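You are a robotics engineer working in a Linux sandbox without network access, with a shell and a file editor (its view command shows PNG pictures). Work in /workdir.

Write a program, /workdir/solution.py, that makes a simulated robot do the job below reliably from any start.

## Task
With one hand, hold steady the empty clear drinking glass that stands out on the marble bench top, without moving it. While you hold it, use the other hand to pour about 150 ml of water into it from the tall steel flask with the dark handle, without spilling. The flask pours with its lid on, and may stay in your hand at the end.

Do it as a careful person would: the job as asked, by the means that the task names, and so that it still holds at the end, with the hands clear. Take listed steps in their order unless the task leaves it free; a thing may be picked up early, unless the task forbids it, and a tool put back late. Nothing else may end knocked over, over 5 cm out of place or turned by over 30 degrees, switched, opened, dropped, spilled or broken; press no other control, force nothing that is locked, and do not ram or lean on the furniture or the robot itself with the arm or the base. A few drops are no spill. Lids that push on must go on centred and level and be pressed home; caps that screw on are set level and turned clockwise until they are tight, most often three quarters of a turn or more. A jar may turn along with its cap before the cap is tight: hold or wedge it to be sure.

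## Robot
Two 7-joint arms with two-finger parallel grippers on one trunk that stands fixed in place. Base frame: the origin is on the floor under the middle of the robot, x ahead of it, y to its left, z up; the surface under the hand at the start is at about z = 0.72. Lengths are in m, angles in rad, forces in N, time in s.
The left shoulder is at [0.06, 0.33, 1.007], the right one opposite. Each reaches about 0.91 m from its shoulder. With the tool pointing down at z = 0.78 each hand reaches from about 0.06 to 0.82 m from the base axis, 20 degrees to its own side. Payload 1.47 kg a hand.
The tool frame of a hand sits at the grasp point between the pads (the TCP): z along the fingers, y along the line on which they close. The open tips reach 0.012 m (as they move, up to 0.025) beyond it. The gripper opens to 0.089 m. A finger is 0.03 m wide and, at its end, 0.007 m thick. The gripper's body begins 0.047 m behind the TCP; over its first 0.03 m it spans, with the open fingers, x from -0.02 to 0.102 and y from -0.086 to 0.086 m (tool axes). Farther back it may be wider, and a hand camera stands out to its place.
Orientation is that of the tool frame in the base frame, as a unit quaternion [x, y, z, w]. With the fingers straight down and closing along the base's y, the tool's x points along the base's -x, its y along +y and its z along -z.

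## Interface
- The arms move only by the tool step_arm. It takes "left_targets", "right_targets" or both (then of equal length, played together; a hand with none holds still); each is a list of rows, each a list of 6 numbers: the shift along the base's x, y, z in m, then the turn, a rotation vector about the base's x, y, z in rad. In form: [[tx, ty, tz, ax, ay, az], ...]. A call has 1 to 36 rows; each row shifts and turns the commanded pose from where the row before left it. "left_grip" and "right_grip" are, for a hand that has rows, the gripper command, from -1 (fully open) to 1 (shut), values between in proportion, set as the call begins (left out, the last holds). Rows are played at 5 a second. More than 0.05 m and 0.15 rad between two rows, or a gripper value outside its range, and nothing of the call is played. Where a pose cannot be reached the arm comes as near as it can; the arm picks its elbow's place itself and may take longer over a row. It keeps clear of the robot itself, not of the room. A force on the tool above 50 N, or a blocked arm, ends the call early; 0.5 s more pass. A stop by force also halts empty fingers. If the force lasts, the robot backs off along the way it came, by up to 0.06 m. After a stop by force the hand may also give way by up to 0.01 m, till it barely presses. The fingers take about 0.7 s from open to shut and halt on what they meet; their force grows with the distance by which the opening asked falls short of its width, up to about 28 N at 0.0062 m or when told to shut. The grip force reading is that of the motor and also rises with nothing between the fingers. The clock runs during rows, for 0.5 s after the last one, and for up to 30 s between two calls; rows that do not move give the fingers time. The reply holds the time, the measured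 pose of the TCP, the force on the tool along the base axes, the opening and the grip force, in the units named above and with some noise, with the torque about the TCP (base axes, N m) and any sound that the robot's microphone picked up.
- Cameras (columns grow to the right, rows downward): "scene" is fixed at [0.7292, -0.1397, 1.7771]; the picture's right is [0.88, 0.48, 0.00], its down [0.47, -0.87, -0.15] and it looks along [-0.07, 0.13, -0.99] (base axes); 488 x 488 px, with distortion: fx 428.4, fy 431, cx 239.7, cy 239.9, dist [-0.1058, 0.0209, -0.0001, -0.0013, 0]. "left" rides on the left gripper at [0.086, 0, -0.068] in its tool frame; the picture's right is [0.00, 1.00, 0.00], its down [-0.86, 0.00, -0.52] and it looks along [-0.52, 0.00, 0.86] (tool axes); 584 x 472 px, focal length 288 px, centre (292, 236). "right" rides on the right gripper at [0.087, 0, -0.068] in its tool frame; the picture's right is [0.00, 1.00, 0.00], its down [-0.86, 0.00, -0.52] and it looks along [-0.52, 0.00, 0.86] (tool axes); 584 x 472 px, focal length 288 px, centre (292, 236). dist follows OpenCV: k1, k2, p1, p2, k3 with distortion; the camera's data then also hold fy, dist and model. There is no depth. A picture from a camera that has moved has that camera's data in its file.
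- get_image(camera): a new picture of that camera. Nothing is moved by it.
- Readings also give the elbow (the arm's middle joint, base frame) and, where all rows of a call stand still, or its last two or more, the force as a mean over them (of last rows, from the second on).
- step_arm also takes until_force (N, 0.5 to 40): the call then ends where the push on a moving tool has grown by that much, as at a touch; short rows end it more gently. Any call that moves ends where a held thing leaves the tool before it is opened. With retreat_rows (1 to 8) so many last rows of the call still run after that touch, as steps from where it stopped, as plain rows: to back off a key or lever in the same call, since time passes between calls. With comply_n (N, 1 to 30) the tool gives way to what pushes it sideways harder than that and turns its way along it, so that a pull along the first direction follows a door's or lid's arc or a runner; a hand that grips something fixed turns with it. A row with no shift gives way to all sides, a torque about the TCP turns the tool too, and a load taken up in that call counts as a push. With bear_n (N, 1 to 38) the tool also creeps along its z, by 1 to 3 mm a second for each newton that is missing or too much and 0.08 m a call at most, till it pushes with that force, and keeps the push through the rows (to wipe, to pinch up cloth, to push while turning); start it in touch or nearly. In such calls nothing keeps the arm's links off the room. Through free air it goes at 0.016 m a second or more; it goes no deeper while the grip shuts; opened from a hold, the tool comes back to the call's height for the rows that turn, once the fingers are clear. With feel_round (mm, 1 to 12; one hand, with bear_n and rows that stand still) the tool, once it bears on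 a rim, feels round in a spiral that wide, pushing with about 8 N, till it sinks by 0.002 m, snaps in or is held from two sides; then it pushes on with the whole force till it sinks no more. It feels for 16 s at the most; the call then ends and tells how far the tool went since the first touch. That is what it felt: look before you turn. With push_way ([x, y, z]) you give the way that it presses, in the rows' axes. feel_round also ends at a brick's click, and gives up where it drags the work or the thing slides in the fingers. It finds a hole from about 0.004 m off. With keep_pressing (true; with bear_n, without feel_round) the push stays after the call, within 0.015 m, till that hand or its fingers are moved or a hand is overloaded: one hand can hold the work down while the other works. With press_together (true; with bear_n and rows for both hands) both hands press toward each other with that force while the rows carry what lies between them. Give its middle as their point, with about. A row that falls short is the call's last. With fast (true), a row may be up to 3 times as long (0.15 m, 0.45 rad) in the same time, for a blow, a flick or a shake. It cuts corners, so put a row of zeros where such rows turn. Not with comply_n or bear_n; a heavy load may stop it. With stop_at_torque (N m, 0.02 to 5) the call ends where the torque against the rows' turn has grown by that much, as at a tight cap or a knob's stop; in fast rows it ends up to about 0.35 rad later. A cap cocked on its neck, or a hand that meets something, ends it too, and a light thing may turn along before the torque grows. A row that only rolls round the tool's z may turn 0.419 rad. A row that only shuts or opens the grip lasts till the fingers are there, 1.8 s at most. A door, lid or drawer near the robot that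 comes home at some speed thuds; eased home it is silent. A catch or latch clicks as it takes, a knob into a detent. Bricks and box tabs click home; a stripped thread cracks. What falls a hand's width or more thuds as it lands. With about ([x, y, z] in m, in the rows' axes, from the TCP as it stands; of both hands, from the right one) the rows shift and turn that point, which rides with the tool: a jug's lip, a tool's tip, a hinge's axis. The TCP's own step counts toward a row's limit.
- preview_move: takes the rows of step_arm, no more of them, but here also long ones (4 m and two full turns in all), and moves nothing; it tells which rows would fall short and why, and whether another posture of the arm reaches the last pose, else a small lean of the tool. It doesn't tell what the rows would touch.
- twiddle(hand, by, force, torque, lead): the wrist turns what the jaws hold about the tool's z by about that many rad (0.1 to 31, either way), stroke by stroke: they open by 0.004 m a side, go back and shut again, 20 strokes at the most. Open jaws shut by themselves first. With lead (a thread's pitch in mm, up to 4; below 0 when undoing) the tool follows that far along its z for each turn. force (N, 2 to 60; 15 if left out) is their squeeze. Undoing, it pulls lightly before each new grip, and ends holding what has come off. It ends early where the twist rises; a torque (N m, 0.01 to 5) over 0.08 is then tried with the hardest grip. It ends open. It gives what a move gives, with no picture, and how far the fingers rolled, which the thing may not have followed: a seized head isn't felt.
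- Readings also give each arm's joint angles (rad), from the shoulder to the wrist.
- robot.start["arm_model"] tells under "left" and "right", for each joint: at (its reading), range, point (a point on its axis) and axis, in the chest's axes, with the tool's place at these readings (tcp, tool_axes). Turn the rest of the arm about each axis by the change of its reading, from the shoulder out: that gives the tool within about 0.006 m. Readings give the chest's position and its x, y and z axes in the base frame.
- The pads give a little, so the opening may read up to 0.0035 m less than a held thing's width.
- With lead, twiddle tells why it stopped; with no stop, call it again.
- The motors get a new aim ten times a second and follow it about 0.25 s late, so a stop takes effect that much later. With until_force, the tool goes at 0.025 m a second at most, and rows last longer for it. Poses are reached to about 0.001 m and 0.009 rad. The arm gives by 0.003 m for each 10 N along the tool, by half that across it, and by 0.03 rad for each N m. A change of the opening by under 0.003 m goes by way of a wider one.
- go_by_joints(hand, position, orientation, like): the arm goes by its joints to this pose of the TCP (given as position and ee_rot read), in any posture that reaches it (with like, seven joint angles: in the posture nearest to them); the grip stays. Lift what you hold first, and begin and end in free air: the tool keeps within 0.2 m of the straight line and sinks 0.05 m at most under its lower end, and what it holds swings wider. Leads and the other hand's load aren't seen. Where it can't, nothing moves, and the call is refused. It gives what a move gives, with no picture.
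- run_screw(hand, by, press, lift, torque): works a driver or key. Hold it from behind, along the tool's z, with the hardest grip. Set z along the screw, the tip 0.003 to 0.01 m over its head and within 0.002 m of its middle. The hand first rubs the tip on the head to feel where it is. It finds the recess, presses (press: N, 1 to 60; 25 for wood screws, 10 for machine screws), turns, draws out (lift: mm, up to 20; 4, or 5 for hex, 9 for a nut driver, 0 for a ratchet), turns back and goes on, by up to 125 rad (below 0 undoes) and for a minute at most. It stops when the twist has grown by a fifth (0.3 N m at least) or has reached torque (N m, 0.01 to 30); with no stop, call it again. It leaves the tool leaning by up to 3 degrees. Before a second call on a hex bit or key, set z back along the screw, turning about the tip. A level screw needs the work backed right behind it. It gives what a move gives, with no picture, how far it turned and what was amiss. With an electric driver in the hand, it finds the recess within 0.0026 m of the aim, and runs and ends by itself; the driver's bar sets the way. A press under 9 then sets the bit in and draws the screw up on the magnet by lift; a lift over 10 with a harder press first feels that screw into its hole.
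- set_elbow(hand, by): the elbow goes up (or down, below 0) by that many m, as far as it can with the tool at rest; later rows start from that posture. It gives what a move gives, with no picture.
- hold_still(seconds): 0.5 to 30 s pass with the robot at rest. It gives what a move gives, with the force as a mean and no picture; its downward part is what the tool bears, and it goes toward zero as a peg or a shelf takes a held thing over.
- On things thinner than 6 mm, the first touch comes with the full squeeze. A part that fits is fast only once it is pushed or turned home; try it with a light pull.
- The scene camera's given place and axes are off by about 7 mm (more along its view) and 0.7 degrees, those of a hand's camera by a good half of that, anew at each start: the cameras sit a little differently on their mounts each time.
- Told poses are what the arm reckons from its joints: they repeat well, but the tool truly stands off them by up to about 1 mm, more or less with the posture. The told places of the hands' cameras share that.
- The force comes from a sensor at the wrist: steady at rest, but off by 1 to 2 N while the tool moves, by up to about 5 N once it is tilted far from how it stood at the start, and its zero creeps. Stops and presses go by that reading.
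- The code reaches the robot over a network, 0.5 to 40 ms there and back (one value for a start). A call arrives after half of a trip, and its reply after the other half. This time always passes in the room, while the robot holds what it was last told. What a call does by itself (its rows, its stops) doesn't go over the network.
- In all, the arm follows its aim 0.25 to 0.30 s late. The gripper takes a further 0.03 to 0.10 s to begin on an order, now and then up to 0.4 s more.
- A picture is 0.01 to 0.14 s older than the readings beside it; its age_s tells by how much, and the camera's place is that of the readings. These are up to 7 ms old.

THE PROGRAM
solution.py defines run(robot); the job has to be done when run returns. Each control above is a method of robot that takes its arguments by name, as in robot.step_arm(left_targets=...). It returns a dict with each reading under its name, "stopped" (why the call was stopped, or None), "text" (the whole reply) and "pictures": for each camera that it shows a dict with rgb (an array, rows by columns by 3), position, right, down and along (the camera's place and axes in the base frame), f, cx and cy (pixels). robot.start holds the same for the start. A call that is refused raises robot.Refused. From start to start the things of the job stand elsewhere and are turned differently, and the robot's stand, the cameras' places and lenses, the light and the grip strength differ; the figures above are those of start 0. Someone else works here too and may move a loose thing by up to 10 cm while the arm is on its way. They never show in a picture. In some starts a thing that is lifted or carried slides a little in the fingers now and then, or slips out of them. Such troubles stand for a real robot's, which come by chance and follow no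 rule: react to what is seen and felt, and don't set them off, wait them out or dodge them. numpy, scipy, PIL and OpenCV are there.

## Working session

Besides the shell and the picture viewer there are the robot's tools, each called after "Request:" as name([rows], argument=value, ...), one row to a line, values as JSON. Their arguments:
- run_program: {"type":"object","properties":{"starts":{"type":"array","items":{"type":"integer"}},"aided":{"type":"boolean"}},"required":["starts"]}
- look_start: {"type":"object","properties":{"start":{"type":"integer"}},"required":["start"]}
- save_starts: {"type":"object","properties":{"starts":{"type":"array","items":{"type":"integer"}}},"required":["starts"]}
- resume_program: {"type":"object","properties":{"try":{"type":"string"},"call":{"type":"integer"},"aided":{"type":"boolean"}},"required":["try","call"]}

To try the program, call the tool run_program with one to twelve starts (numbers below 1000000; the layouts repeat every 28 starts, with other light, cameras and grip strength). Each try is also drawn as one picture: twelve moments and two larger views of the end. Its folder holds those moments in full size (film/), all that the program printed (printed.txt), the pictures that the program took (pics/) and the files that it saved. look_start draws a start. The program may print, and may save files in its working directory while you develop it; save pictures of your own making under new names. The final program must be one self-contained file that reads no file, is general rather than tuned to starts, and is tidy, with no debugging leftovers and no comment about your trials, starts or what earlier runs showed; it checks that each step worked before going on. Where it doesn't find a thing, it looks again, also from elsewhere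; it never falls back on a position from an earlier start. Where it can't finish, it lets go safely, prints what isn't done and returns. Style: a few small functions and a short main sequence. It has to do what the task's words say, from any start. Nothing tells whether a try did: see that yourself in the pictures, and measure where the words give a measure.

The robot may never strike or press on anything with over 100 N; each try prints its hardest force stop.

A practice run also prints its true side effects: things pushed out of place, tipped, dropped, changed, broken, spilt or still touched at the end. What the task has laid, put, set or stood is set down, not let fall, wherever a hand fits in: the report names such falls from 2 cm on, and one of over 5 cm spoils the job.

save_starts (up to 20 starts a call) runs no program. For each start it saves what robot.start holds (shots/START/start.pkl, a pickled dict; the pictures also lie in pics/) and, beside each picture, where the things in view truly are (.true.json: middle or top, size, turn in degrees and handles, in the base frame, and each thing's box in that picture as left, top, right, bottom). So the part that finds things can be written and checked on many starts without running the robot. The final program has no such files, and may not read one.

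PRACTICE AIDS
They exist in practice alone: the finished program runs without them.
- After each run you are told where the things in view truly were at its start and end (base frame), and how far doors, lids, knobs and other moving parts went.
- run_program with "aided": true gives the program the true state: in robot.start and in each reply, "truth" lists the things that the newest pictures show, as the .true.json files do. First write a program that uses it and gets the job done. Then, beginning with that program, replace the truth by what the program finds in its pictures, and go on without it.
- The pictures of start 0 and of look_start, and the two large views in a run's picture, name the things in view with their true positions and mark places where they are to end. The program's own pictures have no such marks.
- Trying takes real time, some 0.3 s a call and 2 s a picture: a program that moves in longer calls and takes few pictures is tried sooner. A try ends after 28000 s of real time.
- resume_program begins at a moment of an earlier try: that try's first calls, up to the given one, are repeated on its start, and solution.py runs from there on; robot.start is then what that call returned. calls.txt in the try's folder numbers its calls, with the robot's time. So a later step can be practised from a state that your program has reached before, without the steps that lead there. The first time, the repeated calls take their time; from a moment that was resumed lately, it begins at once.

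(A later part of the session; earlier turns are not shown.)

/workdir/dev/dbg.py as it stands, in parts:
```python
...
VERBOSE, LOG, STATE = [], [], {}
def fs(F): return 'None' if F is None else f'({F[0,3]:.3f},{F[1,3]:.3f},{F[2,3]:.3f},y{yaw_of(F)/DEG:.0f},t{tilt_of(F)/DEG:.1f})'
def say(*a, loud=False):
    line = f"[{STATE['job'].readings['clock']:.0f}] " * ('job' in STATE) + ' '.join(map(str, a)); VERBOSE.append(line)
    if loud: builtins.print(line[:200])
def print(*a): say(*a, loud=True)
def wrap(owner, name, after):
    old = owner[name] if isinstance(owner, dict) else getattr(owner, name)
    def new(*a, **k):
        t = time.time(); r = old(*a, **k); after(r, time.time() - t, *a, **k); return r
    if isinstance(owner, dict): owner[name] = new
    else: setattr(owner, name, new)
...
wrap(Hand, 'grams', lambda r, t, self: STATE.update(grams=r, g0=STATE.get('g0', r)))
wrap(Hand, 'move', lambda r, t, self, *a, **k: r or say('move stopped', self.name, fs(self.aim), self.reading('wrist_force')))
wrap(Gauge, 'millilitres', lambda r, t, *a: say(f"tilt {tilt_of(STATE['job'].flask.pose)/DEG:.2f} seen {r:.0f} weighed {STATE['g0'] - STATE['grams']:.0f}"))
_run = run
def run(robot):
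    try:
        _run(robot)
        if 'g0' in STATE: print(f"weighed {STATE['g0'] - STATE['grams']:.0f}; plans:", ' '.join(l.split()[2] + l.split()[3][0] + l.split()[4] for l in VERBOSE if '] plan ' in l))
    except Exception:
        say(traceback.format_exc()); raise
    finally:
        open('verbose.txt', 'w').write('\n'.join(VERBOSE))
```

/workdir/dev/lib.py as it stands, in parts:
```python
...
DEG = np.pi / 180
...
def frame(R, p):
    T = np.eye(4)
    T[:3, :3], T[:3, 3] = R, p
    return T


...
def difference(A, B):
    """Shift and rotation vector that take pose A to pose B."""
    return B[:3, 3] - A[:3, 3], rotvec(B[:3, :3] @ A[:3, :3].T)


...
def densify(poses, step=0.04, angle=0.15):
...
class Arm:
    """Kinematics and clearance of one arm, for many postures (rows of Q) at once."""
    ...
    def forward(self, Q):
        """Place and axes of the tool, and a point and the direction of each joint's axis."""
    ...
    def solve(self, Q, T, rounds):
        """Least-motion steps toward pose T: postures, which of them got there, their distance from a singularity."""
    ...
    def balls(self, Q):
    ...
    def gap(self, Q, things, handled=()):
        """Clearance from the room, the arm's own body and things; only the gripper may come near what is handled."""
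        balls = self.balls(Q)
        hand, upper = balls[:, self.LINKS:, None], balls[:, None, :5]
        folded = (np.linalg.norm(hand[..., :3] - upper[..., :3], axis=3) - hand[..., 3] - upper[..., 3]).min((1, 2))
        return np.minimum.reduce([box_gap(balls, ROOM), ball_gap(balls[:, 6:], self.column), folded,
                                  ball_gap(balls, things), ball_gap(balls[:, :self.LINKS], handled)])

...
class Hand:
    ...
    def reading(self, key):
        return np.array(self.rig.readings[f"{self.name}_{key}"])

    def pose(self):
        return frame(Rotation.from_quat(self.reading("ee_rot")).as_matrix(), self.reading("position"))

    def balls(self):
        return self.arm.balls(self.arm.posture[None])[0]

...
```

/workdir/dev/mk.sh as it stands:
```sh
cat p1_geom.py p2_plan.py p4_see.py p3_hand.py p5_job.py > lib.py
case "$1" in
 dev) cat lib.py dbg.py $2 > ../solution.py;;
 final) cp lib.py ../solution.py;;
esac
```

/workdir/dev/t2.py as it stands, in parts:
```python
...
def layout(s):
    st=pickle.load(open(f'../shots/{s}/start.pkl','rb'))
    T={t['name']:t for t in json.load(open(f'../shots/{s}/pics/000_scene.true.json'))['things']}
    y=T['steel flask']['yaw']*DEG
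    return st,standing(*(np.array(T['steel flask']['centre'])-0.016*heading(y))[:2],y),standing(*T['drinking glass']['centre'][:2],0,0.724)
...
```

```bash
cd /workdir/runs; cut -c1-150 014_start0/verbose.txt | grep -v "slide" ; echo; echo ------; cut -c1-150 014_start1/verbose.txt | awk '!/slide/ || ($3>5)'
```

```text
[0] corr [array([3.839, 4.175, 4.677]), array([-0.289,  2.26 ,  6.342])]
[3] travel left True off 0.01
[5] travel right True off 0.01
[5] spot flask True (0.761,-0.163,0.720,y-106,t0.0)
[5] spot glass True (0.867,0.073,0.724,y-0,t0.0)
[5] plan Fetch right 0.71 way 75 0s
[16] travel right True off 0.04
[16] confirm flask 0 True (0.752,-0.153,0.720,y-107,t0.0) m1.09
[16]   on Fetch right 0.72 way 90
[19] open_to right 0.034 0.034 0.0 [-0.3  0.4 -1.4]
[26] confirm flask 1 True (0.752,-0.153,0.720,y-108,t0.0) m1.38
[31] confirm flask 2 True (0.753,-0.153,0.720,y-109,t0.0) m1.25
[36] confirm flask 3 True (0.755,-0.154,0.720,y-109,t0.0) m1.07
[38] open_to right 0 0.01 27.7 [-1.2  1.2 -0.6]
[42] spot glass True (0.867,0.073,0.724,y-0,t0.0)
[42]   pour plan Fetch right 0.73 way 90
[49] open_to left 0.089 0.0888 0.0 [ 0.2 -0.2  0.1]
[57] travel left True off 0.05
[57]   pour plan Fetch right 0.72 way 90
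[66] confirm glass 1 True (0.862,0.077,0.724,y-0,t0.0) m1.09
[72] confirm glass 2 True (0.853,0.081,0.724,y-0,t0.0) m1.04
[76] confirm glass 3 True (0.854,0.081,0.724,y-0,t0.0) m0.91
[78] open_to left 0.0623 0.0676 19.0 [-0.5 -0.3  1.3]
[78] confirm glass 3 True (0.854,0.080,0.724,y-0,t0.0) m1.11
[90] tilt 73.50 seen 0 weighed -23
[93] tilt 75.00 seen 0 weighed -5
[96] tilt 76.50 seen 0 weighed -18
[100] tilt 78.00 seen 0 weighed -31
[103] tilt 79.50 seen 0 weighed -23
[106] tilt 81.00 seen 0 weighed 0
[110] tilt 82.50 seen 10 weighed -16
[112] tilt 82.50 seen 10 weighed -16
[115] tilt 84.00 seen 10 weighed -9
[116] move stopped right (0.840,-0.047,1.036,y-179,t91.1) [ -0.5   0.1 -13.8]
[123] Trouble: the flask was held up on its way.
[124] open_to left 0.089 0.0888 0.0 [ 0.  -0.4  0.1]
[137] !! step_arm stopped in row 14 (right hand): the force on the tool changed by as much as was asked; the []
[137] move stopped right (0.714,-0.367,0.958,y135,t89.9) [-1.  -0.6 -8.7]
[143] open_to right 0.034 0.0336 0.1 [-0.5  0.1 -0.5]
[147] plan Fetch right 0.87 way 90 0s
[155] travel left True off 0.01
[157] travel right True off 0.04
[157] confirm flask 0 True (0.745,-0.362,0.720,y-136,t0.0) m1.06
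[157]   on Fetch right 0.82 way 90
[159] open_to right 0.034 0.0336 0.1 [-0.4 -0.1  0. ]
[166] confirm flask 1 True (0.745,-0.361,0.720,y-137,t0.0) m1.31
[172] confirm flask 2 True (0.746,-0.361,0.720,y-137,t0.0) m1.33
[176] confirm flask 3 True (0.748,-0.363,0.720,y-137,t0.0) m1.31
[178] open_to right 0 0.01 28.0 [ 0.1  1.3 -0.2]
[182] spot glass True (0.867,0.071,0.724,y-0,t0.0)
[182]   pour plan Fetch right 0.75 way 90
[190] open_to left 0.089 0.0888 0.0 [0.2 0.  0.1]
[197] travel left True off 0.06
[197]   pour plan Fetch right 0.71 way 90
[206] confirm glass 1 True (0.855,0.079,0.724,y-0,t0.0) m1.04
[211] confirm glass 2 True (0.857,0.079,0.724,y-0,t0.0) m0.87
[215] confirm glass 3 True (0.857,0.079,0.724,y-0,t0.0) m0.81
[218] open_to left 0.0623 0.0676 21.4 [-0.2  0.2  0.1]
[218] confirm glass 3 True (0.856,0.081,0.724,y-0,t0.0) m1.02
[231] tilt 73.50 seen 10 weighed 3
[234] tilt 75.00 seen 10 weighed 35
[237] tilt 76.50 seen 10 weighed 28
[240] tilt 78.00 seen 10 weighed 38
[243] tilt 79.50 seen 10 weighed 47
[246] tilt 81.00 seen 10 weighed 21
[249] tilt 82.50 seen 22 weighed 51
[252] tilt 82.50 seen 19 weighed 43
[255] tilt 84.00 seen 35 weighed 45
[257] tilt 84.00 seen 76 weighed 66
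[259] tilt 84.00 seen 75 weighed 67
[262] tilt 85.07 seen 100 weighed 99
[264] tilt 85.07 seen 125 weighed 149
[267] tilt 85.07 seen 121 weighed 155
[270] tilt 85.48 seen 148 weighed 167
[273] tilt 72.00 seen 143 weighed 164
[279] open_to left 0.089 0.0888 0.1 [ 0.4 -0.1  0.3]
[287] Poured about 143 ml.
[287] weighed 164; plans: Fetchr0.71 Fetchr0.87

------
[0] corr [array([ 4.569, -1.665, -5.283]), array([ 3.076, -1.178,  3.983])]
[4] travel left True off 0.01
[6] travel right True off 0.01
[6] spot flask True (0.620,-0.192,0.720,y31,t0.0)
[6] spot glass True (0.741,0.043,0.724,y-0,t0.0)
[6] plan Shift left 0.88 (0.500,-0.200,0.720,y-15,t0.0) sweep -46 1s
[19] travel left True off 0.06
[19] confirm flask 0 True (0.619,-0.192,0.720,y31,t0.0) m1.04
[19]   on Shift left 0.95 (0.500,-0.200,0.720,y-15,t0.0) sweep -46
[22] open_to left 0.034 0.0336 0.1 [-0.2 -0.2  0. ]
[28] confirm flask 1 True (0.619,-0.192,0.720,y31,t0.0) m1.31
[34] confirm flask 2 True (0.619,-0.192,0.720,y31,t0.0) m1.20
[38] confirm flask 3 True (0.619,-0.191,0.720,y31,t0.0) m1.05
[41] open_to left 0 0.0101 27.5 [-1.2 -0.9  0. ]
[52] !! step_arm stopped in row 13 (left hand): the force on the tool changed by as much as was asked; the  []
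[52] move stopped left (0.517,-0.191,0.986,y76,t89.9) [ 1.4 -0.4 -7.3]
[58] open_to left 0.034 0.0336 0.0 [-0.3 -0.1  0.1]
[62] plan Fetch right 0.90 way 120 0s
[67] travel left True off 0.01
[74] travel right True off 0.15
[74] confirm flask 0 True (0.496,-0.207,0.720,y-14,t0.0) m1.18
[74]   on Fetch right 0.69 way 120
[77] open_to right 0.034 0.0339 0.2 [-0.3 -0.4 -1.5]
[84] confirm flask 1 True (0.496,-0.206,0.720,y-15,t0.0) m1.43
[89] confirm flask 2 True (0.496,-0.205,0.720,y-15,t0.0) m1.42
[94] confirm flask 3 True (0.497,-0.204,0.720,y-15,t0.0) m1.06
[96] open_to right 0 0.0101 28.1 [-1.4 -1.2 -1.6]
[100] spot glass True (0.741,0.043,0.724,y-0,t0.0)
[100]   pour plan Fetch right 0.71 way 120
[108] slide 50.0 m1.16 w 0.0101
[108] Trouble: the flask has slipped in the fingers.
[118] !! step_arm stopped in row 13 (right hand): the force on the tool changed by as much as was asked; the []
[118] move stopped right (0.502,-0.219,1.003,y-105,t89.9) [  0.9  -0.5 -10.8]
[124] open_to right 0.034 0.0336 0.1 [-0.1 -0.5 -1.6]
[128] plan Fetch right 0.71 way 105 0s
[129] travel right True off 0.35
[129] confirm flask 0 True (0.496,-0.200,0.720,y-8,t0.0) m1.03
[129]   on None
[129] plan Shift left 0.86 (0.500,-0.200,0.720,y-15,t0.0) sweep -7 1s
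[137] travel right True off 0.00
[140] travel left True off 0.01
[140] confirm flask 0 True (0.497,-0.200,0.720,y-7,t0.0) m1.24
[140]   on Shift left 0.99 (0.500,-0.200,0.720,y-15,t0.0) sweep -8
[142] open_to left 0.034 0.0336 0.0 [-0.1 -0.2  0. ]
[148] confirm flask 1 True (0.497,-0.199,0.720,y-6,t0.0) m1.52
[154] confirm flask 2 True (0.497,-0.199,0.720,y-7,t0.0) m1.28
[158] confirm flask 3 True (0.498,-0.199,0.720,y-6,t0.0) m1.17
[161] open_to left 0 0.0101 28.5 [-2.6 -0.5  0.1]
[170] !! step_arm stopped in row 12 (left hand): the force on the tool changed by as much as was asked; the  []
[170] move stopped left (0.518,-0.191,0.988,y76,t89.5) [ 0.1 -0.4 -8.8]
[175] open_to left 0.034 0.0336 0.1 [-0.1 -0.7 -0.1]
[179] plan Fetch right 0.68 way 120 0s
[183] travel left True off 0.01
[185] travel right True off 0.42
[185] confirm flask 0 True (0.497,-0.204,0.720,y-15,t0.0) m1.04
[185]   on None
[185] plan Fetch right 0.63 way 120 0s
[195] travel right True off 0.01
[195] confirm flask 0 True (0.497,-0.204,0.720,y-15,t0.0) m1.01
[195]   on Fetch right 0.67 way 120
[198] open_to right 0.034 0.0336 0.1 [-0.2 -0.8 -1.4]
[205] confirm flask 1 True (0.498,-0.203,0.720,y-16,t0.0) m1.43
[211] confirm flask 2 True (0.497,-0.203,0.720,y-16,t0.0) m1.43
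[215] confirm flask 3 True (0.498,-0.202,0.720,y-16,t0.0) m1.08
[218] open_to right 0 0.0101 27.9 [-0.9 -2.1 -1. ]
[222] spot glass True (0.741,0.043,0.724,y-0,t0.0)
[222]   pour plan Fetch right 0.75 way 120
[230] slide 14.4 m0.99 w 0.0101
[232] open_to left 0.089 0.0888 0.1 [-0.5 -0.1  0.1]
[237] travel left True off 0.05
[237]   pour plan Fetch right 0.90 way 120
[246] confirm glass 1 True (0.732,0.046,0.724,y-0,t0.0) m1.01
[251] confirm glass 2 True (0.734,0.045,0.724,y-0,t0.0) m0.89
[256] confirm glass 3 True (0.735,0.045,0.724,y-0,t0.0) m0.80
[257] open_to left 0.0623 0.0683 16.1 [-0.4 -1.   1. ]
[257] confirm glass 3 True (0.735,0.046,0.724,y-0,t0.0) m1.07
[257] slide 13.2 m0.96 w 0.0101
[262] slide 15.6 m1.02 w 0.0101
[270] tilt 73.50 seen 0 weighed -23
[270] slide 15.8 m0.91 w 0.0101
[273] tilt 75.00 seen 0 weighed -33
[273] slide 15.5 m0.99 w 0.0101
[276] tilt 76.50 seen 0 weighed -40
[276] slide 15.7 m0.98 w 0.0101
[279] tilt 78.00 seen 0 weighed -19
[279] slide 15.7 m0.99 w 0.0101
[282] tilt 79.50 seen 0 weighed -23
[282] slide 15.6 m0.91 w 0.0101
[286] tilt 81.00 seen 0 weighed 2
[286] slide 15.7 m0.98 w 0.0101
[289] tilt 82.50 seen 6 weighed -38
[289] slide 15.5 m0.99 w 0.0101
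[291] tilt 82.50 seen 9 weighed -52
[291] slide 15.5 m1.00 w 0.0101
[294] tilt 84.00 seen 39 weighed -10
[294] slide 15.5 m0.93 w 0.0101
[297] tilt 84.00 seen 63 weighed 39
[297] slide 15.5 m0.94 w 0.0101
[299] tilt 84.00 seen 61 weighed 36
[299] slide 15.5 m0.95 w 0.0101
[303] tilt 85.27 seen 108 weighed 69
[303] slide 15.9 m0.97 w 0.0101
[305] tilt 85.27 seen 130 weighed 111
[305] slide 15.8 m0.97 w 0.0101
[308] tilt 85.27 seen 125 weighed 108
[308] slide 15.9 m0.97 w 0.0101
[310] tilt 85.62 seen 145 weighed 112
[314] tilt 72.00 seen 142 weighed 101
[320] open_to left 0.089 0.0888 0.0 [ 0.   0.1 -0.2]
[327] Poured about 142 ml.
[327] weighed 101; plans: Shiftl0.88 Fetchr0.90 Fetchr0.71 Shiftl0.86 Fetchr0.68 Fetchr0.63
```

View /workdir/runs/014_start1/film.png

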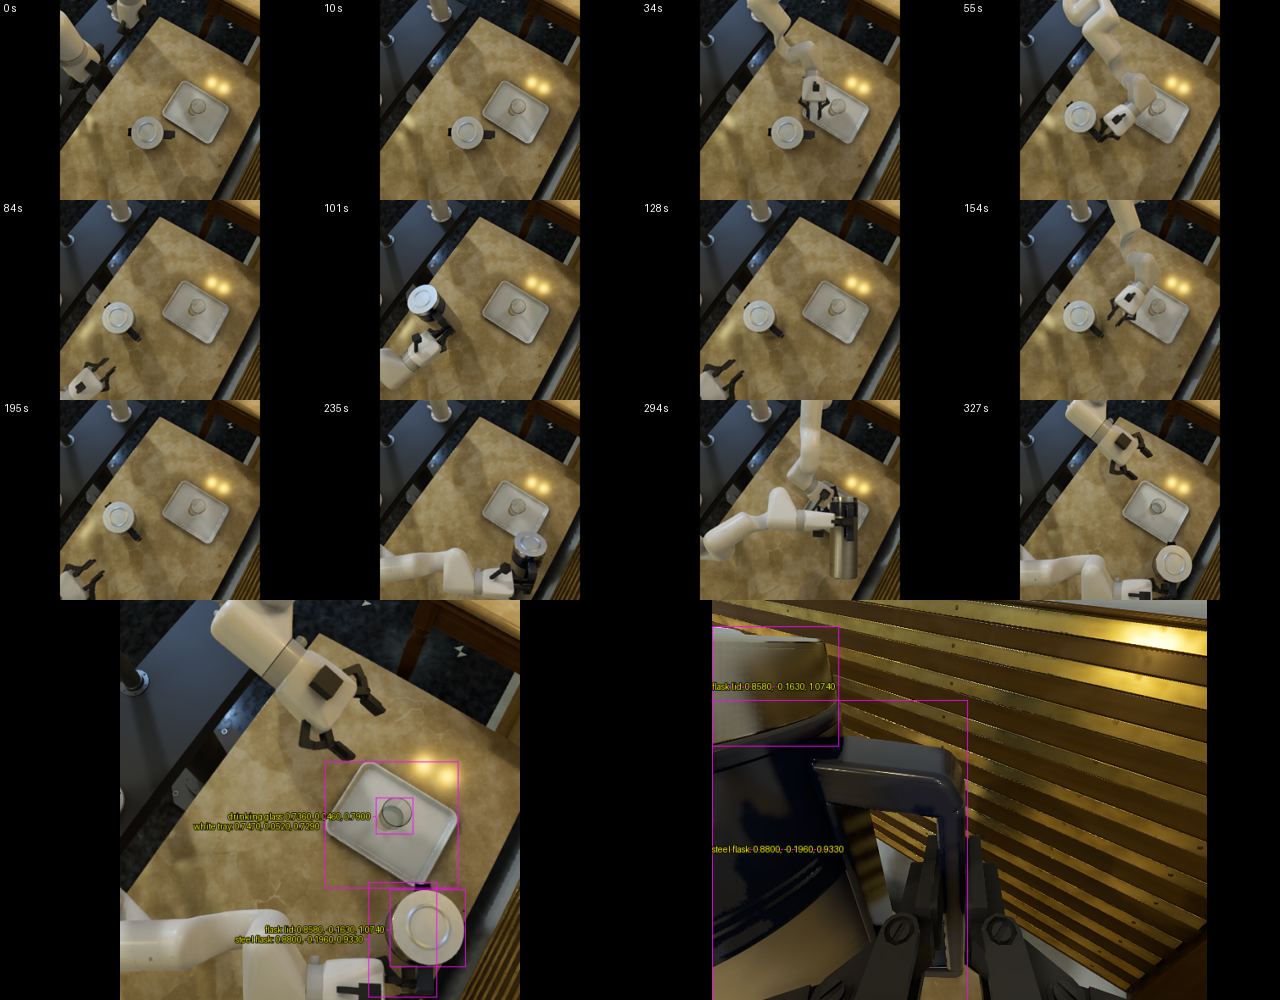

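```bash
cd /workdir/dev; python - <<'E'
s=open('dbg.py').read()
s=s.replace('''wrap(Hand, 'move', lambda r, t, self, *a, **k: r or say('move stopped', self.name, fs(self.aim), self.reading('wrist_force')))
''','''def _move(r, t, self, poses, *a, **k):
    d, w = difference(poses[-1], self.pose())
    q = self.arm.posture; margin = np.minimum(q - self.arm.low, self.arm.high - q)
    agility = self.arm.solve(q[None], self.pose(), 0)[2][0]
    odd = [l[:200] for l in self.rig.readings['text'].split('\\n') if not l.startswith(('left_', 'right_', 'clock', 'chest', 'truth', 'stops so'))]
    say('   move', self.name, r, 'miss', np.round(d * 1000), np.round(w / DEG, 1), 'q', np.round(q, 2), f'stop {margin.argmin()}:{margin.min():.2f} agil {agility:.3f}', *(odd if np.linalg.norm(d) > 0.008 and not self.rig.readings['stopped'] else []))
    if not self.rig.readings['stopped']: STATE['worst'] = max(STATE.get('worst', 0), np.linalg.norm(d))
wrap(Hand, 'move', _move)
''')
s=s.replace('''; plans:"''','''; worst miss {STATE['worst']*1000:.0f}; plans:"''')
open('dbg.py','w').write(s)
E
sh mk.sh dev; sed -n 1,200p ../runs/014_start0/calls.txt | awk '$2>76 && $2<125' | head -70 | tr '\n' ';'
```

```text
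32 78.0 s step_arm;33 78.0 s get_image;34 78.4 s get_image;35 82.5 s step_arm;36 82.5 s get_image;37 86.2 s step_arm;38 86.2 s get_image;39 87.7 s hold_still;40 88.5 s step_arm;41 90.0 s hold_still;42 90.0 s get_image;43 90.1 s get_image;44 91.9 s step_arm;45 93.4 s hold_still;46 93.4 s get_image;47 93.5 s get_image;48 95.0 s step_arm;49 96.5 s hold_still;50 96.5 s get_image;51 96.6 s get_image;52 98.5 s step_arm;53 100.0 s hold_still;54 100.0 s get_image;55 100.1 s get_image;56 101.6 s step_arm;57 103.1 s hold_still;58 103.1 s get_image;59 103.2 s get_image;60 105.0 s step_arm;61 106.5 s hold_still;62 106.5 s get_image;63 106.6 s get_image;64 108.1 s step_arm;65 109.6 s hold_still;66 109.6 s get_image;67 109.7 s get_image;68 111.9 s hold_still;69 111.9 s get_image;70 112.0 s get_image;71 113.4 s step_arm;72 115.0 s hold_still;73 115.0 s get_image;74 115.0 s get_image;75 116.5 s step_arm;76 122.7 s step_arm;77 124.1 s step_arm;
```

Request:
run_program(starts=[0])

```text
start 0: the program ran to its end; ended at 289 s after 182 calls; force stops 0; side effects: flask is still touched; picture: runs/015_start0/film.png
truly, at the start (base frame, m): drinking glass middle [0.855, 0.081, 0.79], turned -90.0 degrees; steel flask middle [0.749, -0.169, 0.866], turned -107.0 degrees; flask lid middle [0.754, -0.154, 1.012], turned -107.0 degrees
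truly, at the end (base frame, m): drinking glass middle [0.854, 0.08, 0.79], turned -90.0 degrees; steel flask middle [0.858, -0.205, 0.942], turned -90.0 degrees; flask lid middle [0.858, -0.164, 1.083], turned -90.0 degrees; mains adapter middle [0.873, -0.584, 0.734], turned -82.0 degrees; white tray middle [0.866, 0.088, 0.729], turned -90.0 degrees
[121] Trouble: the flask was held up on its way.
[288] Poured about 146 ml.
[288] weighed 131; worst miss 15; plans: Fetchr0.71 Fetchr0.87
```

```bash
cd /workdir/runs; grep -v "slide\|confirm\|spot\|open_to" 015_start0/verbose.txt | grep -v "move left" | cut -c1-260 | sed -n '5,75p'
```

```text
[17] travel right True off 0.03
[17]   on Fetch right 0.72 way 90
[27]    move right True miss [1. 0. 0.] [ 0.1 -0.1  0.1] q [ 1.44  0.82 -0.84  2.41  1.08 -1.02  0.18] stop 5:0.64 agil 0.086
[32]    move right True miss [1. 1. 0.] [0.  0.2 0.1] q [ 1.23  1.06 -0.77  2.19  1.03 -0.97  0.28] stop 5:0.69 agil 0.084
[37]    move right True miss [-0.  1. -0.] [-0.1  0.2  0.5] q [ 1.06  1.16 -0.8   1.97  0.95 -0.88  0.29] stop 5:0.77 agil 0.079
[43]    move right True miss [0. 1. 0.] [0.2 0.2 0.3] q [ 1.24  1.15 -1.01  1.86  1.14 -0.62 -0.25] stop 1:0.91 agil 0.050
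[43]   pour plan Fetch right 0.73 way 90
[48]    move right True miss [ 0. -0.  0.] [-0.  -0.   0.2] q [ 0.67  1.1  -0.9   1.52  0.16 -0.74 -0.04] stop 5:0.92 agil 0.098
[58] travel left True off 0.06
[58]   pour plan Fetch right 0.72 way 90
[82]    move right True miss [ 0.  0. -0.] [0.2 0.4 0.1] q [ 0.97  1.34 -1.11  1.41  0.53 -0.51 -0.31] stop 1:0.72 agil 0.069
[86]    move right True miss [ 0.  2. -0.] [0.4 0.4 0.1] q [ 0.95  1.3  -0.97  1.25  0.83 -0.46 -1.03] stop 1:0.76 agil 0.043
[89]    move right True miss [ 1.  1. -0.] [0.1 0.4 0. ] q [ 0.93  1.28 -0.91  1.21  0.9  -0.46 -1.19] stop 1:0.78 agil 0.038
[90] tilt 73.50 seen 0 weighed -20
[92]    move right True miss [1. 1. 0.] [ 0.4  0.4 -0. ] q [ 0.94  1.29 -0.94  1.2   0.93 -0.44 -1.21] stop 1:0.77 agil 0.035
[93] tilt 75.00 seen 0 weighed -38
[95]    move right True miss [1. 2. 1.] [0.3 0.3 0. ] q [ 0.92  1.27 -0.88  1.15  1.01 -0.44 -1.37] stop 1:0.79 agil 0.030
[97] tilt 76.50 seen 0 weighed -24
[98]    move right True miss [1. 2. 1.] [0.  0.2 0. ] q [ 0.93  1.29 -0.92  1.14  1.04 -0.42 -1.4 ] stop 1:0.77 agil 0.028
[100] tilt 78.00 seen 0 weighed -36
[102]    move right True miss [1. 2. 0.] [0.5 0.2 0.1] q [ 0.91  1.28 -0.86  1.07  1.13 -0.43 -1.58] stop 1:0.78 agil 0.022
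[103] tilt 79.50 seen 0 weighed -31
[106]    move right True miss [ 1.  1. -1.] [0.8 0.3 0.1] q [ 0.92  1.3  -0.9   1.06  1.18 -0.41 -1.61] stop 1:0.76 agil 0.019
[108] tilt 81.00 seen 0 weighed -21
[109]    move right True miss [ 1. -4. -4.] [2.2 0.2 0.1] q [ 0.92  1.3  -0.9   1.06  1.18 -0.41 -1.61] stop 1:0.76 agil 0.019
[111] tilt 82.50 seen 0 weighed -19
[112]    move right True miss [ 1. -8. -7.] [3.7 0.2 0.1] q [ 0.92  1.3  -0.9   1.06  1.18 -0.41 -1.61] stop 1:0.76 agil 0.019 right hand out of reach, approached as far as the arm can: row 1 (row 1: the arm would meet the other arm; short by 0.005 m and 0.017
[114] tilt 84.00 seen 0 weighed -15
[115]    move right False miss [  1. -12.  -9.] [5.2 0.2 0.1] q [ 0.92  1.3  -0.9   1.06  1.18 -0.41 -1.61] stop 1:0.76 agil 0.019 right hand out of reach, approached as far as the arm can: row 1 (row 1: the arm would meet the other arm; short by 0.005 m and 0
[121]    move right True miss [-1. -1. -1.] [-0.8  0.1  0. ] q [ 0.41  0.9  -0.33  1.56  0.26 -0.83 -0.62] stop 5:0.83 agil 0.096
[121] Trouble: the flask was held up on its way.
[132]    move right True miss [-0. -1.  2.] [-0.2  1.  -0. ] q [ 0.56  0.91 -0.34  1.58  1.38 -1.1  -0.94] stop 5:0.56 agil 0.076
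[135] !! step_arm stopped in row 14 (right hand): the force on the tool changed by as much as was asked; the []
[135]    move right False miss [-1. -1. 29.] [-0.4 -0.  -0.1] q [ 0.55  1.01 -0.33  1.57  1.35 -1.13 -0.84] stop 5:0.53 agil 0.077
[138]    move right True miss [1. 1. 2.] [0.2 0.2 0. ] q [ 0.5   0.95 -0.32  1.91  1.16 -1.2  -0.17] stop 5:0.45 agil 0.097
[145]    move right True miss [-0.  1. -2.] [ 0.3  0.2 -0. ] q [ 0.73  0.28 -0.21  2.1   1.43 -1.35 -0.75] stop 5:0.31 agil 0.110
[145] plan Fetch right 0.87 way 90 0s
[152] travel left True off 0.01
[154] travel right True off 0.04
[154]   on Fetch right 0.81 way 90
[163]    move right True miss [1. 0. 1.] [-0.  -0.1 -0.1] q [ 1.14  0.83 -0.66  2.12  1.62 -1.1  -0.3 ] stop 5:0.56 agil 0.092
[169]    move right True miss [0. 0. 1.] [-0.  -0.1  0.2] q [ 0.98  1.05 -0.65  2.01  1.53 -1.01 -0.13] stop 5:0.65 agil 0.082
[173]    move right True miss [ 0. -1.  0.] [-0.   0.   0.3] q [ 0.84  1.14 -0.71  1.88  1.43 -0.91 -0.1 ] stop 5:0.75 agil 0.070
[179]    move right True miss [ 1.  0. -0.] [0.1 0.1 0.3] q [ 0.81  1.02 -0.7   1.64  1.59 -0.9  -0.86] stop 5:0.76 agil 0.064
[179]   pour plan Fetch right 0.74 way 90
[186]    move right True miss [ 1. -1. -1.] [ 0.2 -0.4 -0.1] q [ 0.55  1.02 -0.66  1.5   0.21 -0.77 -0.29] stop 5:0.89 agil 0.096
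[195] travel left True off 0.05
[195]   pour plan Fetch right 0.72 way 90
[220]    move right True miss [ 1.  0. -1.] [0.4 0.2 0.2] q [ 0.88  1.25 -0.87  1.35  0.66 -0.58 -0.65] stop 1:0.81 agil 0.060
[223]    move right True miss [ 2. -1. -1.] [0.2 0.4 0.2] q [ 0.98  1.33 -1.07  1.3   0.72 -0.43 -0.83] stop 1:0.73 agil 0.051
[226]    move right True miss [ 1. -0.  0.] [0.3 0.2 0.3] q [ 0.99  1.34 -1.09  1.3   0.72 -0.42 -0.84] stop 1:0.72 agil 0.051
[227] tilt 73.50 seen 0 weighed 16
[228]    move right True miss [ 2.  0. -1.] [0.2 0.6 0.3] q [ 1.    1.34 -1.11  1.29  0.72 -0.39 -0.86] stop 1:0.72 agil 0.051
[230] tilt 75.00 seen 0 weighed -28
[232]    move right True miss [ 1. -0. -0.] [0.3 0.3 0.3] q [ 1.01  1.35 -1.13  1.29  0.73 -0.38 -0.87] stop 1:0.71 agil 0.050
[233] tilt 76.50 seen 0 weighed 5
[235]    move right True miss [ 2. -0.  0.] [-0.2  0.3  0.1] q [ 1.01  1.36 -1.16  1.28  0.73 -0.36 -0.88] stop 1:0.70 agil 0.050
[236] tilt 78.00 seen 0 weighed 9
[238]    move right True miss [ 2. -1. -1.] [0.5 0.5 0.2] q [ 1.02  1.37 -1.18  1.27  0.73 -0.34 -0.89] stop 1:0.69 agil 0.050
[239] tilt 79.50 seen 0 weighed 16
[241]    move right True miss [ 2. -1. -0.] [0.2 0.4 0.2] q [ 1.03  1.38 -1.2   1.26  0.73 -0.32 -0.9 ] stop 1:0.68 agil 0.050
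[242] tilt 81.00 seen 1 weighed 31
[244]    move right True miss [ 1. -1. -1.] [0.1 0.2 0.2] q [ 1.03  1.39 -1.23  1.26  0.74 -0.3  -0.91] stop 1:0.67 agil 0.050
[245] tilt 82.50 seen 10 weighed -11
[248] tilt 82.50 seen 11 weighed -4
[249]    move right True miss [ 1.  0. -0.] [0.  0.5 0.2] q [ 1.04  1.4  -1.24  1.25  0.73 -0.28 -0.92] stop 1:0.66 agil 0.051
[251] tilt 84.00 seen 42 weighed 19
[253] tilt 84.00 seen 75 weighed 46
[256] tilt 84.00 seen 75 weighed 52
[257]    move right True miss [ 2. -1. -1.] [-0.1  0.5  0.3] q [ 1.04  1.4  -1.26  1.25  0.72 -0.27 -0.92] stop 1:0.66 agil 0.051
[259] tilt 85.07 seen 106 weighed 107
```

```bash
cd /workdir/dev; export OMP_NUM_THREADS=1; grep "move left" ../runs/015_start0/verbose.txt | cut -c1-170; grep -n "preview" *.py | head; cat > t14.py <<'E'
from t2 import *
import re
st,F,G=layout(0); A={h:Arm(st,h) for h in('left','right')}
L=[l for l in open('../runs/015_start0/verbose.txt') if 'move left' in l]
q=lambda l:np.array(re.search(r' q \[(.*?)\]',l).group(1).split(),float)
for ql,qr in((q(L[2]),[0.92,1.3,-0.9,1.06,1.18,-0.41,-1.61]),(q(L[6]),[1.04,1.4,-1.26,1.25,0.72,-0.27,-0.92])):
    a=A['right'].balls(np.array([qr]))[0]; b=A['left'].balls(ql[None])[0]
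    D=np.linalg.norm(a[:,None,:3]-b[:,:3],axis=2)-a[:,None,3]-b[:,3]
    for k in np.argsort(D.ravel())[:4]: i,j=divmod(k,len(b)); print(i,j,round(D[i,j],3),a[i],b[j])
    print('R',A['right'].forward(np.array([qr]))[2][0,[1,3,4,6]].ravel(),'\nL',A['left'].forward(ql[None])[2][0,[1,3,4,6]].ravel())
E
python t14.py; ls ../runs/015_start0/film; sed -n 70,76p ../runs/015_start0/calls.txt
```

```text
[66]    move left True miss [ 0. -0. -1.] [0.2 0.1 0.1] q [ 1.34  0.99 -1.19  1.77  2.45  0.41  1.51] stop 4:0.60 agil 0.079
[71]    move left True miss [-0.  0. -1.] [0.2 0.1 0.1] q [ 1.14  1.26 -1.1   1.5   2.62  0.41  1.51] stop 4:0.43 agil 0.080
[75]    move left True miss [-1.  0. -1.] [-0.2 -0.   0.1] q [ 0.92  1.43 -1.03  1.09  2.53  0.29  1.65] stop 4:0.52 agil 0.056
[127]    move left True miss [ 0. -1. -1.] [-0.2 -0.   0.1] q [ 1.49  0.61 -1.34  1.75  1.56  0.29  2.1 ] stop 6:0.95 agil 0.059
[204]    move left True miss [ 1. -0. -0.] [0.3 0.1 0. ] q [ 0.62  0.54 -0.42  1.74  2.24  0.42  0.93] stop 4:0.81 agil 0.071
[209]    move left True miss [-0. -0.  1.] [ 0.2 -0.   0.1] q [ 0.58  0.82 -0.4   1.54  2.4   0.48  0.85] stop 4:0.65 agil 0.078
[213]    move left True miss [-1.  0. -0.] [-0.  -0.1  0. ] q [ 0.52  1.11 -0.36  1.12  2.3   0.38  1.03] stop 4:0.75 agil 0.060
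[286]    move left True miss [-0.  0.  1.] [-0.  0.  0.] q [ 0.61  0.22 -0.37  1.74  1.35  0.29  1.76] stop 6:1.30 agil 0.056
e1.py:24:    print(robot.preview_move(left_targets=[[0.5,0,0,0,0,0]]))
e7.py:35:                    r=robot.preview_move(right_targets=[[0.03,0,0,0,0,0],[-0.15,0,0,0,0,0],[-0.1,0,0,0,0,0]]); print({k:v for k,v in r.items()},file=out)
9 9 -0.033 [0.6  0.   0.97 0.05] [0.62 0.06 0.95 0.05]
6 5 0.013 [ 0.43 -0.05  1.03  0.05] [0.39 0.06 1.02 0.06]
6 6 0.016 [ 0.43 -0.05  1.03  0.05] [0.44 0.06 0.99 0.05]
5 5 0.02 [ 0.38 -0.06  1.07  0.06] [0.39 0.06 1.02 0.06]
R [ 0.06 -0.33  1.01  0.27 -0.12  1.05  0.6  -0.03  0.96  0.69 -0.05  1.03] 
L [0.06 0.33 1.01 0.27 0.12 1.02 0.6  0.07 0.92 0.71 0.12 0.88]
9 8 0.077 [ 0.6  -0.05  0.96  0.05] [0.6  0.12 0.92 0.05]
16 9 0.086 [0.76 0.05 1.05 0.02] [0.65 0.14 0.99 0.05]
4 2 0.098 [ 0.31 -0.05  1.09  0.06] [0.3  0.16 1.08 0.06]
11 9 0.098 [ 0.64 -0.04  1.05  0.04] [0.65 0.14 0.99 0.05]
R [ 0.06 -0.33  1.01  0.25 -0.1   1.04  0.6  -0.08  0.98  0.69 -0.04  1.04] 
L [0.06 0.33 1.01 0.32 0.2  1.09 0.63 0.13 0.96 0.73 0.15 0.88]
00_0s.png
01_10s.png
02_32s.png
03_56s.png
04_78s.png
05_97s.png
06_115s.png
07_141s.png
08_173s.png
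09_215s.png
10_253s.png
11_289s.png
70 113.8 s get_image
71 113.8 s get_image
72 115.3 s step_arm
73 120.7 s step_arm
74 122.3 s step_arm
75 126.9 s step_arm
76 132.1 s step_arm
```

```bash
cd /workdir/dev; tail -12 ../runs/015_start0/calls.txt; tail -12 ../runs/015_start0/verbose.txt | cut -c1-120; grep -n "seen" ../runs/015_start0/verbose.txt | tail -4; cat > ../solution.py <<'E'
import numpy as np
def run(robot):
    print(robot.start['left_width'], robot.start['left_position'], robot.start['right_position'])
    r = robot.preview_move(right_targets=[[0, 0.02, 0, 0, 0, 0]])
    print({k: v for k, v in r.items()})
    r = robot.preview_move(right_targets=[[0, 0.1, 0, 0, 0, 0], [-0.1, 0.2, 0, 0, 0, 0], [0.6, 0, 0, 0, 0, 0]])
    print({k: v for k, v in r.items()})
    robot.step_arm(right_targets=[[-0.01, -0.015, 0.0, 0, 0, 0]] * 8)
    robot.step_arm(left_targets=[[0, 0, 0, 0, 0, 0]] * 3, left_grip=1)
    robot.step_arm(left_targets=[[-0.01, 0, 0.012, 0, 0, 0]] * 12)
    a = np.array([np.cos(-0.26), np.sin(-0.26), 0])
    for sign in (1,):
        r = robot.step_arm(left_targets=[[0, 0, 0, *(sign * -0.07 * a)]] * 30)
        print(r['text'][:600])
    robot.hold_still(seconds=5)
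E
```

```text
171 268.8 s get_image
172 268.9 s get_image
173 270.4 s step_arm
174 271.9 s hold_still
175 271.9 s get_image
176 274.0 s step_arm
177 275.5 s hold_still
178 275.5 s get_image
179 280.2 s step_arm
180 281.6 s step_arm
181 286.1 s step_arm
182 288.5 s step_arm
[269] tilt 85.48 seen 127 weighed 148
[269] slide 1.3 m1.04 w 0.01
[270]    move right True miss [ 2.  0. -0.] [0.2 0.2 0.2] q [ 1.05  1.41 -1.28  1.24  0.73 -0.26 -0.92] stop 1:0.65 agil
[272] tilt 85.81 seen 148 weighed 140
[274]    move right True miss [ 2. -0.  0.] [-0.3  0.4  0.2] q [ 0.98  1.34 -1.08  1.3   0.71 -0.43 -0.83] stop 1:0.72 a
[276] tilt 72.00 seen 146 weighed 131
[280]    move right True miss [ 1. -1.  1.] [-1.3  0.1  0.4] q [ 0.59  0.98 -0.66  1.57  0.21 -0.78 -0.33] stop 5:0.87 a
[282] open_to left 0.089 0.0888 0.1 [ 0.4 -0.5  0.5]
[286]    move left True miss [-0.  0.  1.] [-0.  0.  0.] q [ 0.61  0.22 -0.37  1.74  1.35  0.29  1.76] stop 6:1.30 agil 
[288]    move right True miss [ 1. -2.  0.] [-0.5  0.2 -0. ] q [ 0.37  0.93 -0.42  1.58  0.13 -0.86  0.07] stop 5:0.80 a
[288] Poured about 146 ml.
[288] weighed 131; worst miss 15; plans: Fetchr0.71 Fetchr0.87
146:[266] tilt 85.48 seen 131 weighed 133
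148:[269] tilt 85.48 seen 127 weighed 148
151:[272] tilt 85.81 seen 148 weighed 140
153:[276] tilt 72.00 seen 146 weighed 131
```

Request:
resume_program(try="runs/015_start0", call=179)

```text
start 0: the program ran to its end; ended at 299 s after 7 calls; force stops 0; side effects: glass tipped; flask tipped; spilled 9 ml or g; glass was pushed out of place; glass is still touched; flask is still touched; picture: runs/016_start0/film.png
truly, at the start (base frame, m): drinking glass middle [0.855, 0.081, 0.79], turned -90.0 degrees; steel flask middle [0.749, -0.169, 0.866], turned -107.0 degrees; flask lid middle [0.754, -0.154, 1.012], turned -107.0 degrees
truly, at the end (base frame, m): drinking glass middle [0.729, 0.058, 0.983], turned 48.0 degrees; steel flask middle [0.779, -0.323, 0.931], turned -90.0 degrees; flask lid middle [0.778, -0.217, 1.033], turned -90.0 degrees; white tray middle [0.866, 0.088, 0.729], turned -90.0 degrees; mains adapter middle [0.873, -0.584, 0.734], turned -82.0 degrees
0.0676 [0.8453, 0.0849, 0.8208] [0.8421, -0.2332, 1.0252]
{'stopped': None, 'text': 'every row is in reach', 'every row is in reach': '', 'pictures': {}}
{'stopped': None, 'text': 'right hand would fall short: row 2, 3 (row 2: the arm would meet the other arm; short by 0.01 m and 0.0 rad; no clear posture reaches the last pose from here)', 'right hand would fall short': 'row 2, 3 (row 2: the arm would meet the other arm; short by 0.01 m and 0.0 rad; no clear posture reaches the last pose from here)', 'pictures': {}}
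clock: 293.3
left_position: [0.7259, 0.0855, 0.9653]
left_ee_rot: [0.356, -0.404, 0.801, -0.26]
left_wrist_force: [0.3, -0.4, -2.1]
left_moment: [0.11, 0.05, 0.06]
left_width: 0.0676
left_grip_force: 27.2
left_joint angles: [0.194, 0.703, 0.08, 1.953, 2.866, 1.52, 2.063]
left_elbow: [0.284, 0.2821, 1.1971]
right_position: [0.7626, -0.3536, 1.0258]
right_ee_rot: [0.662, 0.251, 0.662, 0.247]
right_wrist_force: [-0.3, -0.4, -11.9]
right_moment: [-0.5, -0.06, 0.08]
right_width: 0.01
right_grip_force: 27.5
right_joint angles: [0.445, 0.77, -0.682, 1.963, -0.091, -1.077, -0.222]
right_elbow: [0.2849
```

```bash
cd /workdir/dev; cat > dump.py <<'E'
import numpy as np
def run(robot):
    robot.step_arm(right_targets=[[-0.01, -0.015, 0.0, 0, 0, 0]] * 8)
    robot.step_arm(left_targets=[[0, 0, 0, 0, 0, 0]] * 3, left_grip=1)
    robot.step_arm(left_targets=[[0, 0, 0.012, 0, 0, 0]] * 8)
    x = robot.start['left_position'][0]
    robot.step_arm(left_targets=[[(0.55 - x) / 30, -0.001, 0.001, 0, 0, 0]] * 30)
    a = np.array([np.cos(-0.26), np.sin(-0.26), 0])
    r = robot.step_arm(left_targets=[[0, 0, 0, *(-0.07 * a)]] * 33)
    print(r['left_position'], r['left_wrist_force'], r['stopped'])
    robot.hold_still(seconds=8)
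E
cp dump.py ../solution.py
```

```text
(no output)
```

Request:
resume_program(try="runs/015_start0", call=179)

```text
start 0: the program ran to its end; ended at 308 s after 6 calls; force stops 0; side effects: glass tipped; flask tipped; spilled 145 ml or g; glass was pushed out of place; glass is still touched; flask is still touched; picture: runs/017_start0/film.png
truly, at the start (base frame, m): drinking glass middle [0.855, 0.081, 0.79], turned -90.0 degrees; steel flask middle [0.749, -0.169, 0.866], turned -107.0 degrees; flask lid middle [0.754, -0.154, 1.012], turned -107.0 degrees
truly, at the end (base frame, m): drinking glass middle [0.557, 0.032, 0.97], turned 54.0 degrees; steel flask middle [0.779, -0.323, 0.932], turned -90.0 degrees; flask lid middle [0.777, -0.216, 1.033], turned -90.0 degrees; white tray middle [0.866, 0.088, 0.729], turned -90.0 degrees; mains adapter middle [0.873, -0.584, 0.734], turned -82.0 degrees
[0.5522, 0.0548, 0.9481] [0.3, -0.1, -1.5] None
```

```bash
cd /workdir/dev; export OMP_NUM_THREADS=1; cat > t15.py <<'E'
from t2 import *
import re
st,F,G=layout(0); A={h:Arm(st,h) for h in('left','right')}
q=lambda l:np.array(re.search(r' q \[(.*?)\]',l).group(1).split(),float)
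def pose(a,q): p,R=a.forward(q[None])[:2]; return frame(R[0],p[0])
last={}
for l in open('../runs/015_start0/verbose.txt'):
    if 'travel' in l: last.pop(l.split()[2],None)
    if ' move ' in l:
        h=l.split()[2]; a=A[h]; q1=q(l)
        if h in last:
            Q=last[h][None]; P=densify([pose(a,Q[0]),pose(a,q1)],0.02,0.05)
            for T in P: Q=a.solve(Q,T,4)[0]
            if len(P)>3 or np.abs(q1-Q[0]).max()>0.05: print(l.split()[0],h,len(P),'d',q1-Q[0],'gap',round(a.gap(Q,())[0],3),'agil',round(a.solve(Q,T,0)[2][0],3),round(a.solve(q1[None],T,0)[2][0],3))
        last[h]=q1
print(A['left'].low,A['left'].high)
E
python t15.py
```

```text
[32] right 6 d [-0.   -0.    0.01 -0.   -0.   -0.   -0.  ] gap 0.063 agil 0.084 0.084
[37] right 5 d [-0. -0.  0. -0. -0. -0. -0.] gap 0.06 agil 0.078 0.078
[43] right 8 d [-0.   -0.01  0.01 -0.    0.   -0.01 -0.01] gap 0.143 agil 0.049 0.049
[48] right 11 d [-0.01 -0.01  0.01 -0.    0.   -0.   -0.02] gap 0.141 agil 0.099 0.098
[71] left 7 d [-0.   -0.01  0.01 -0.    0.   -0.   -0.01] gap 0.057 agil 0.08 0.079
[75] left 5 d [-0. -0.  0. -0. -0. -0. -0.] gap 0.023 agil 0.056 0.056
[82] right 9 d [-0.   -0.    0.01 -0.    0.01 -0.   -0.02] gap 0.145 agil 0.07 0.069
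[86] right 7 d [-0.09 -0.12  0.3  -0.12  0.32 -0.08 -0.59] gap 0.154 agil 0.068 0.043
[89] right 2 d [-0.03 -0.03  0.09 -0.03  0.06 -0.03 -0.14] gap 0.153 agil 0.042 0.038
[95] right 2 d [-0.04 -0.03  0.09 -0.04  0.06 -0.03 -0.14] gap 0.153 agil 0.033 0.03
[102] right 2 d [-0.04 -0.03  0.11 -0.05  0.05 -0.04 -0.15] gap 0.154 agil 0.024 0.022
[121] right 16 d [ 0.04  0.01 -0.06  0.   -0.    0.01  0.05] gap 0.156 agil 0.096 0.097
[127] left 19 d [ 0.02  0.05 -0.06 -0.    0.05  0.05 -0.  ] gap 0.139 agil 0.053 0.058
[132] right 19 d [ 0.01  0.   -0.02  0.    0.01  0.01  0.  ] gap 0.101 agil 0.076 0.076
[135] right 4 d [-0.   -0.    0.01 -0.   -0.   -0.   -0.  ] gap 0.088 agil 0.077 0.077
[138] right 9 d [ 0.    0.   -0.01  0.    0.    0.    0.  ] gap 0.06 agil 0.097 0.097
[145] right 14 d [-0.04 -0.    0.05 -0.   -0.01 -0.01 -0.  ] gap 0.162 agil 0.109 0.11
[169] right 6 d [-0. -0.  0. -0. -0. -0. -0.] gap 0.06 agil 0.082 0.082
[173] right 5 d [ 0.    0.   -0.01  0.    0.    0.01  0.  ] gap 0.059 agil 0.071 0.07
[179] right 9 d [-0.02 -0.01  0.02  0.   -0.02 -0.02  0.  ] gap 0.092 agil 0.063 0.064
[186] right 19 d [-0.01 -0.    0.01 -0.    0.   -0.   -0.01] gap 0.14 agil 0.096 0.096
[209] left 6 d [-0.01 -0.    0.02 -0.   -0.   -0.01 -0.01] gap 0.058 agil 0.078 0.078
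[213] left 5 d [-0.01 -0.    0.01 -0.   -0.   -0.01 -0.01] gap 0.027 agil 0.06 0.06
[220] right 9 d [-0.   -0.    0.01 -0.    0.   -0.   -0.01] gap 0.135 agil 0.06 0.06
[223] right 7 d [ 0.  0. -0.  0. -0.  0.  0.] gap 0.153 agil 0.051 0.051
[274] right 6 d [ 0.    0.   -0.    0.   -0.    0.    0.01] gap 0.152 agil 0.052 0.052
[280] right 12 d [ 0.01  0.01 -0.03  0.   -0.    0.    0.03] gap 0.152 agil 0.097 0.098
[286] left 18 d [-0.04 -0.    0.05  0.   -0.01 -0.01  0.  ] gap 0.145 agil 0.058 0.057
[288] right 12 d [-0. -0.  0. -0.  0. -0. -0.] gap 0.142 agil 0.104 0.104
[-3.05 -2.02 -3.05 -0.05 -3.05 -1.66 -3.05] [3.05 2.06 3.05 3.16 3.05 3.11 3.05]
```

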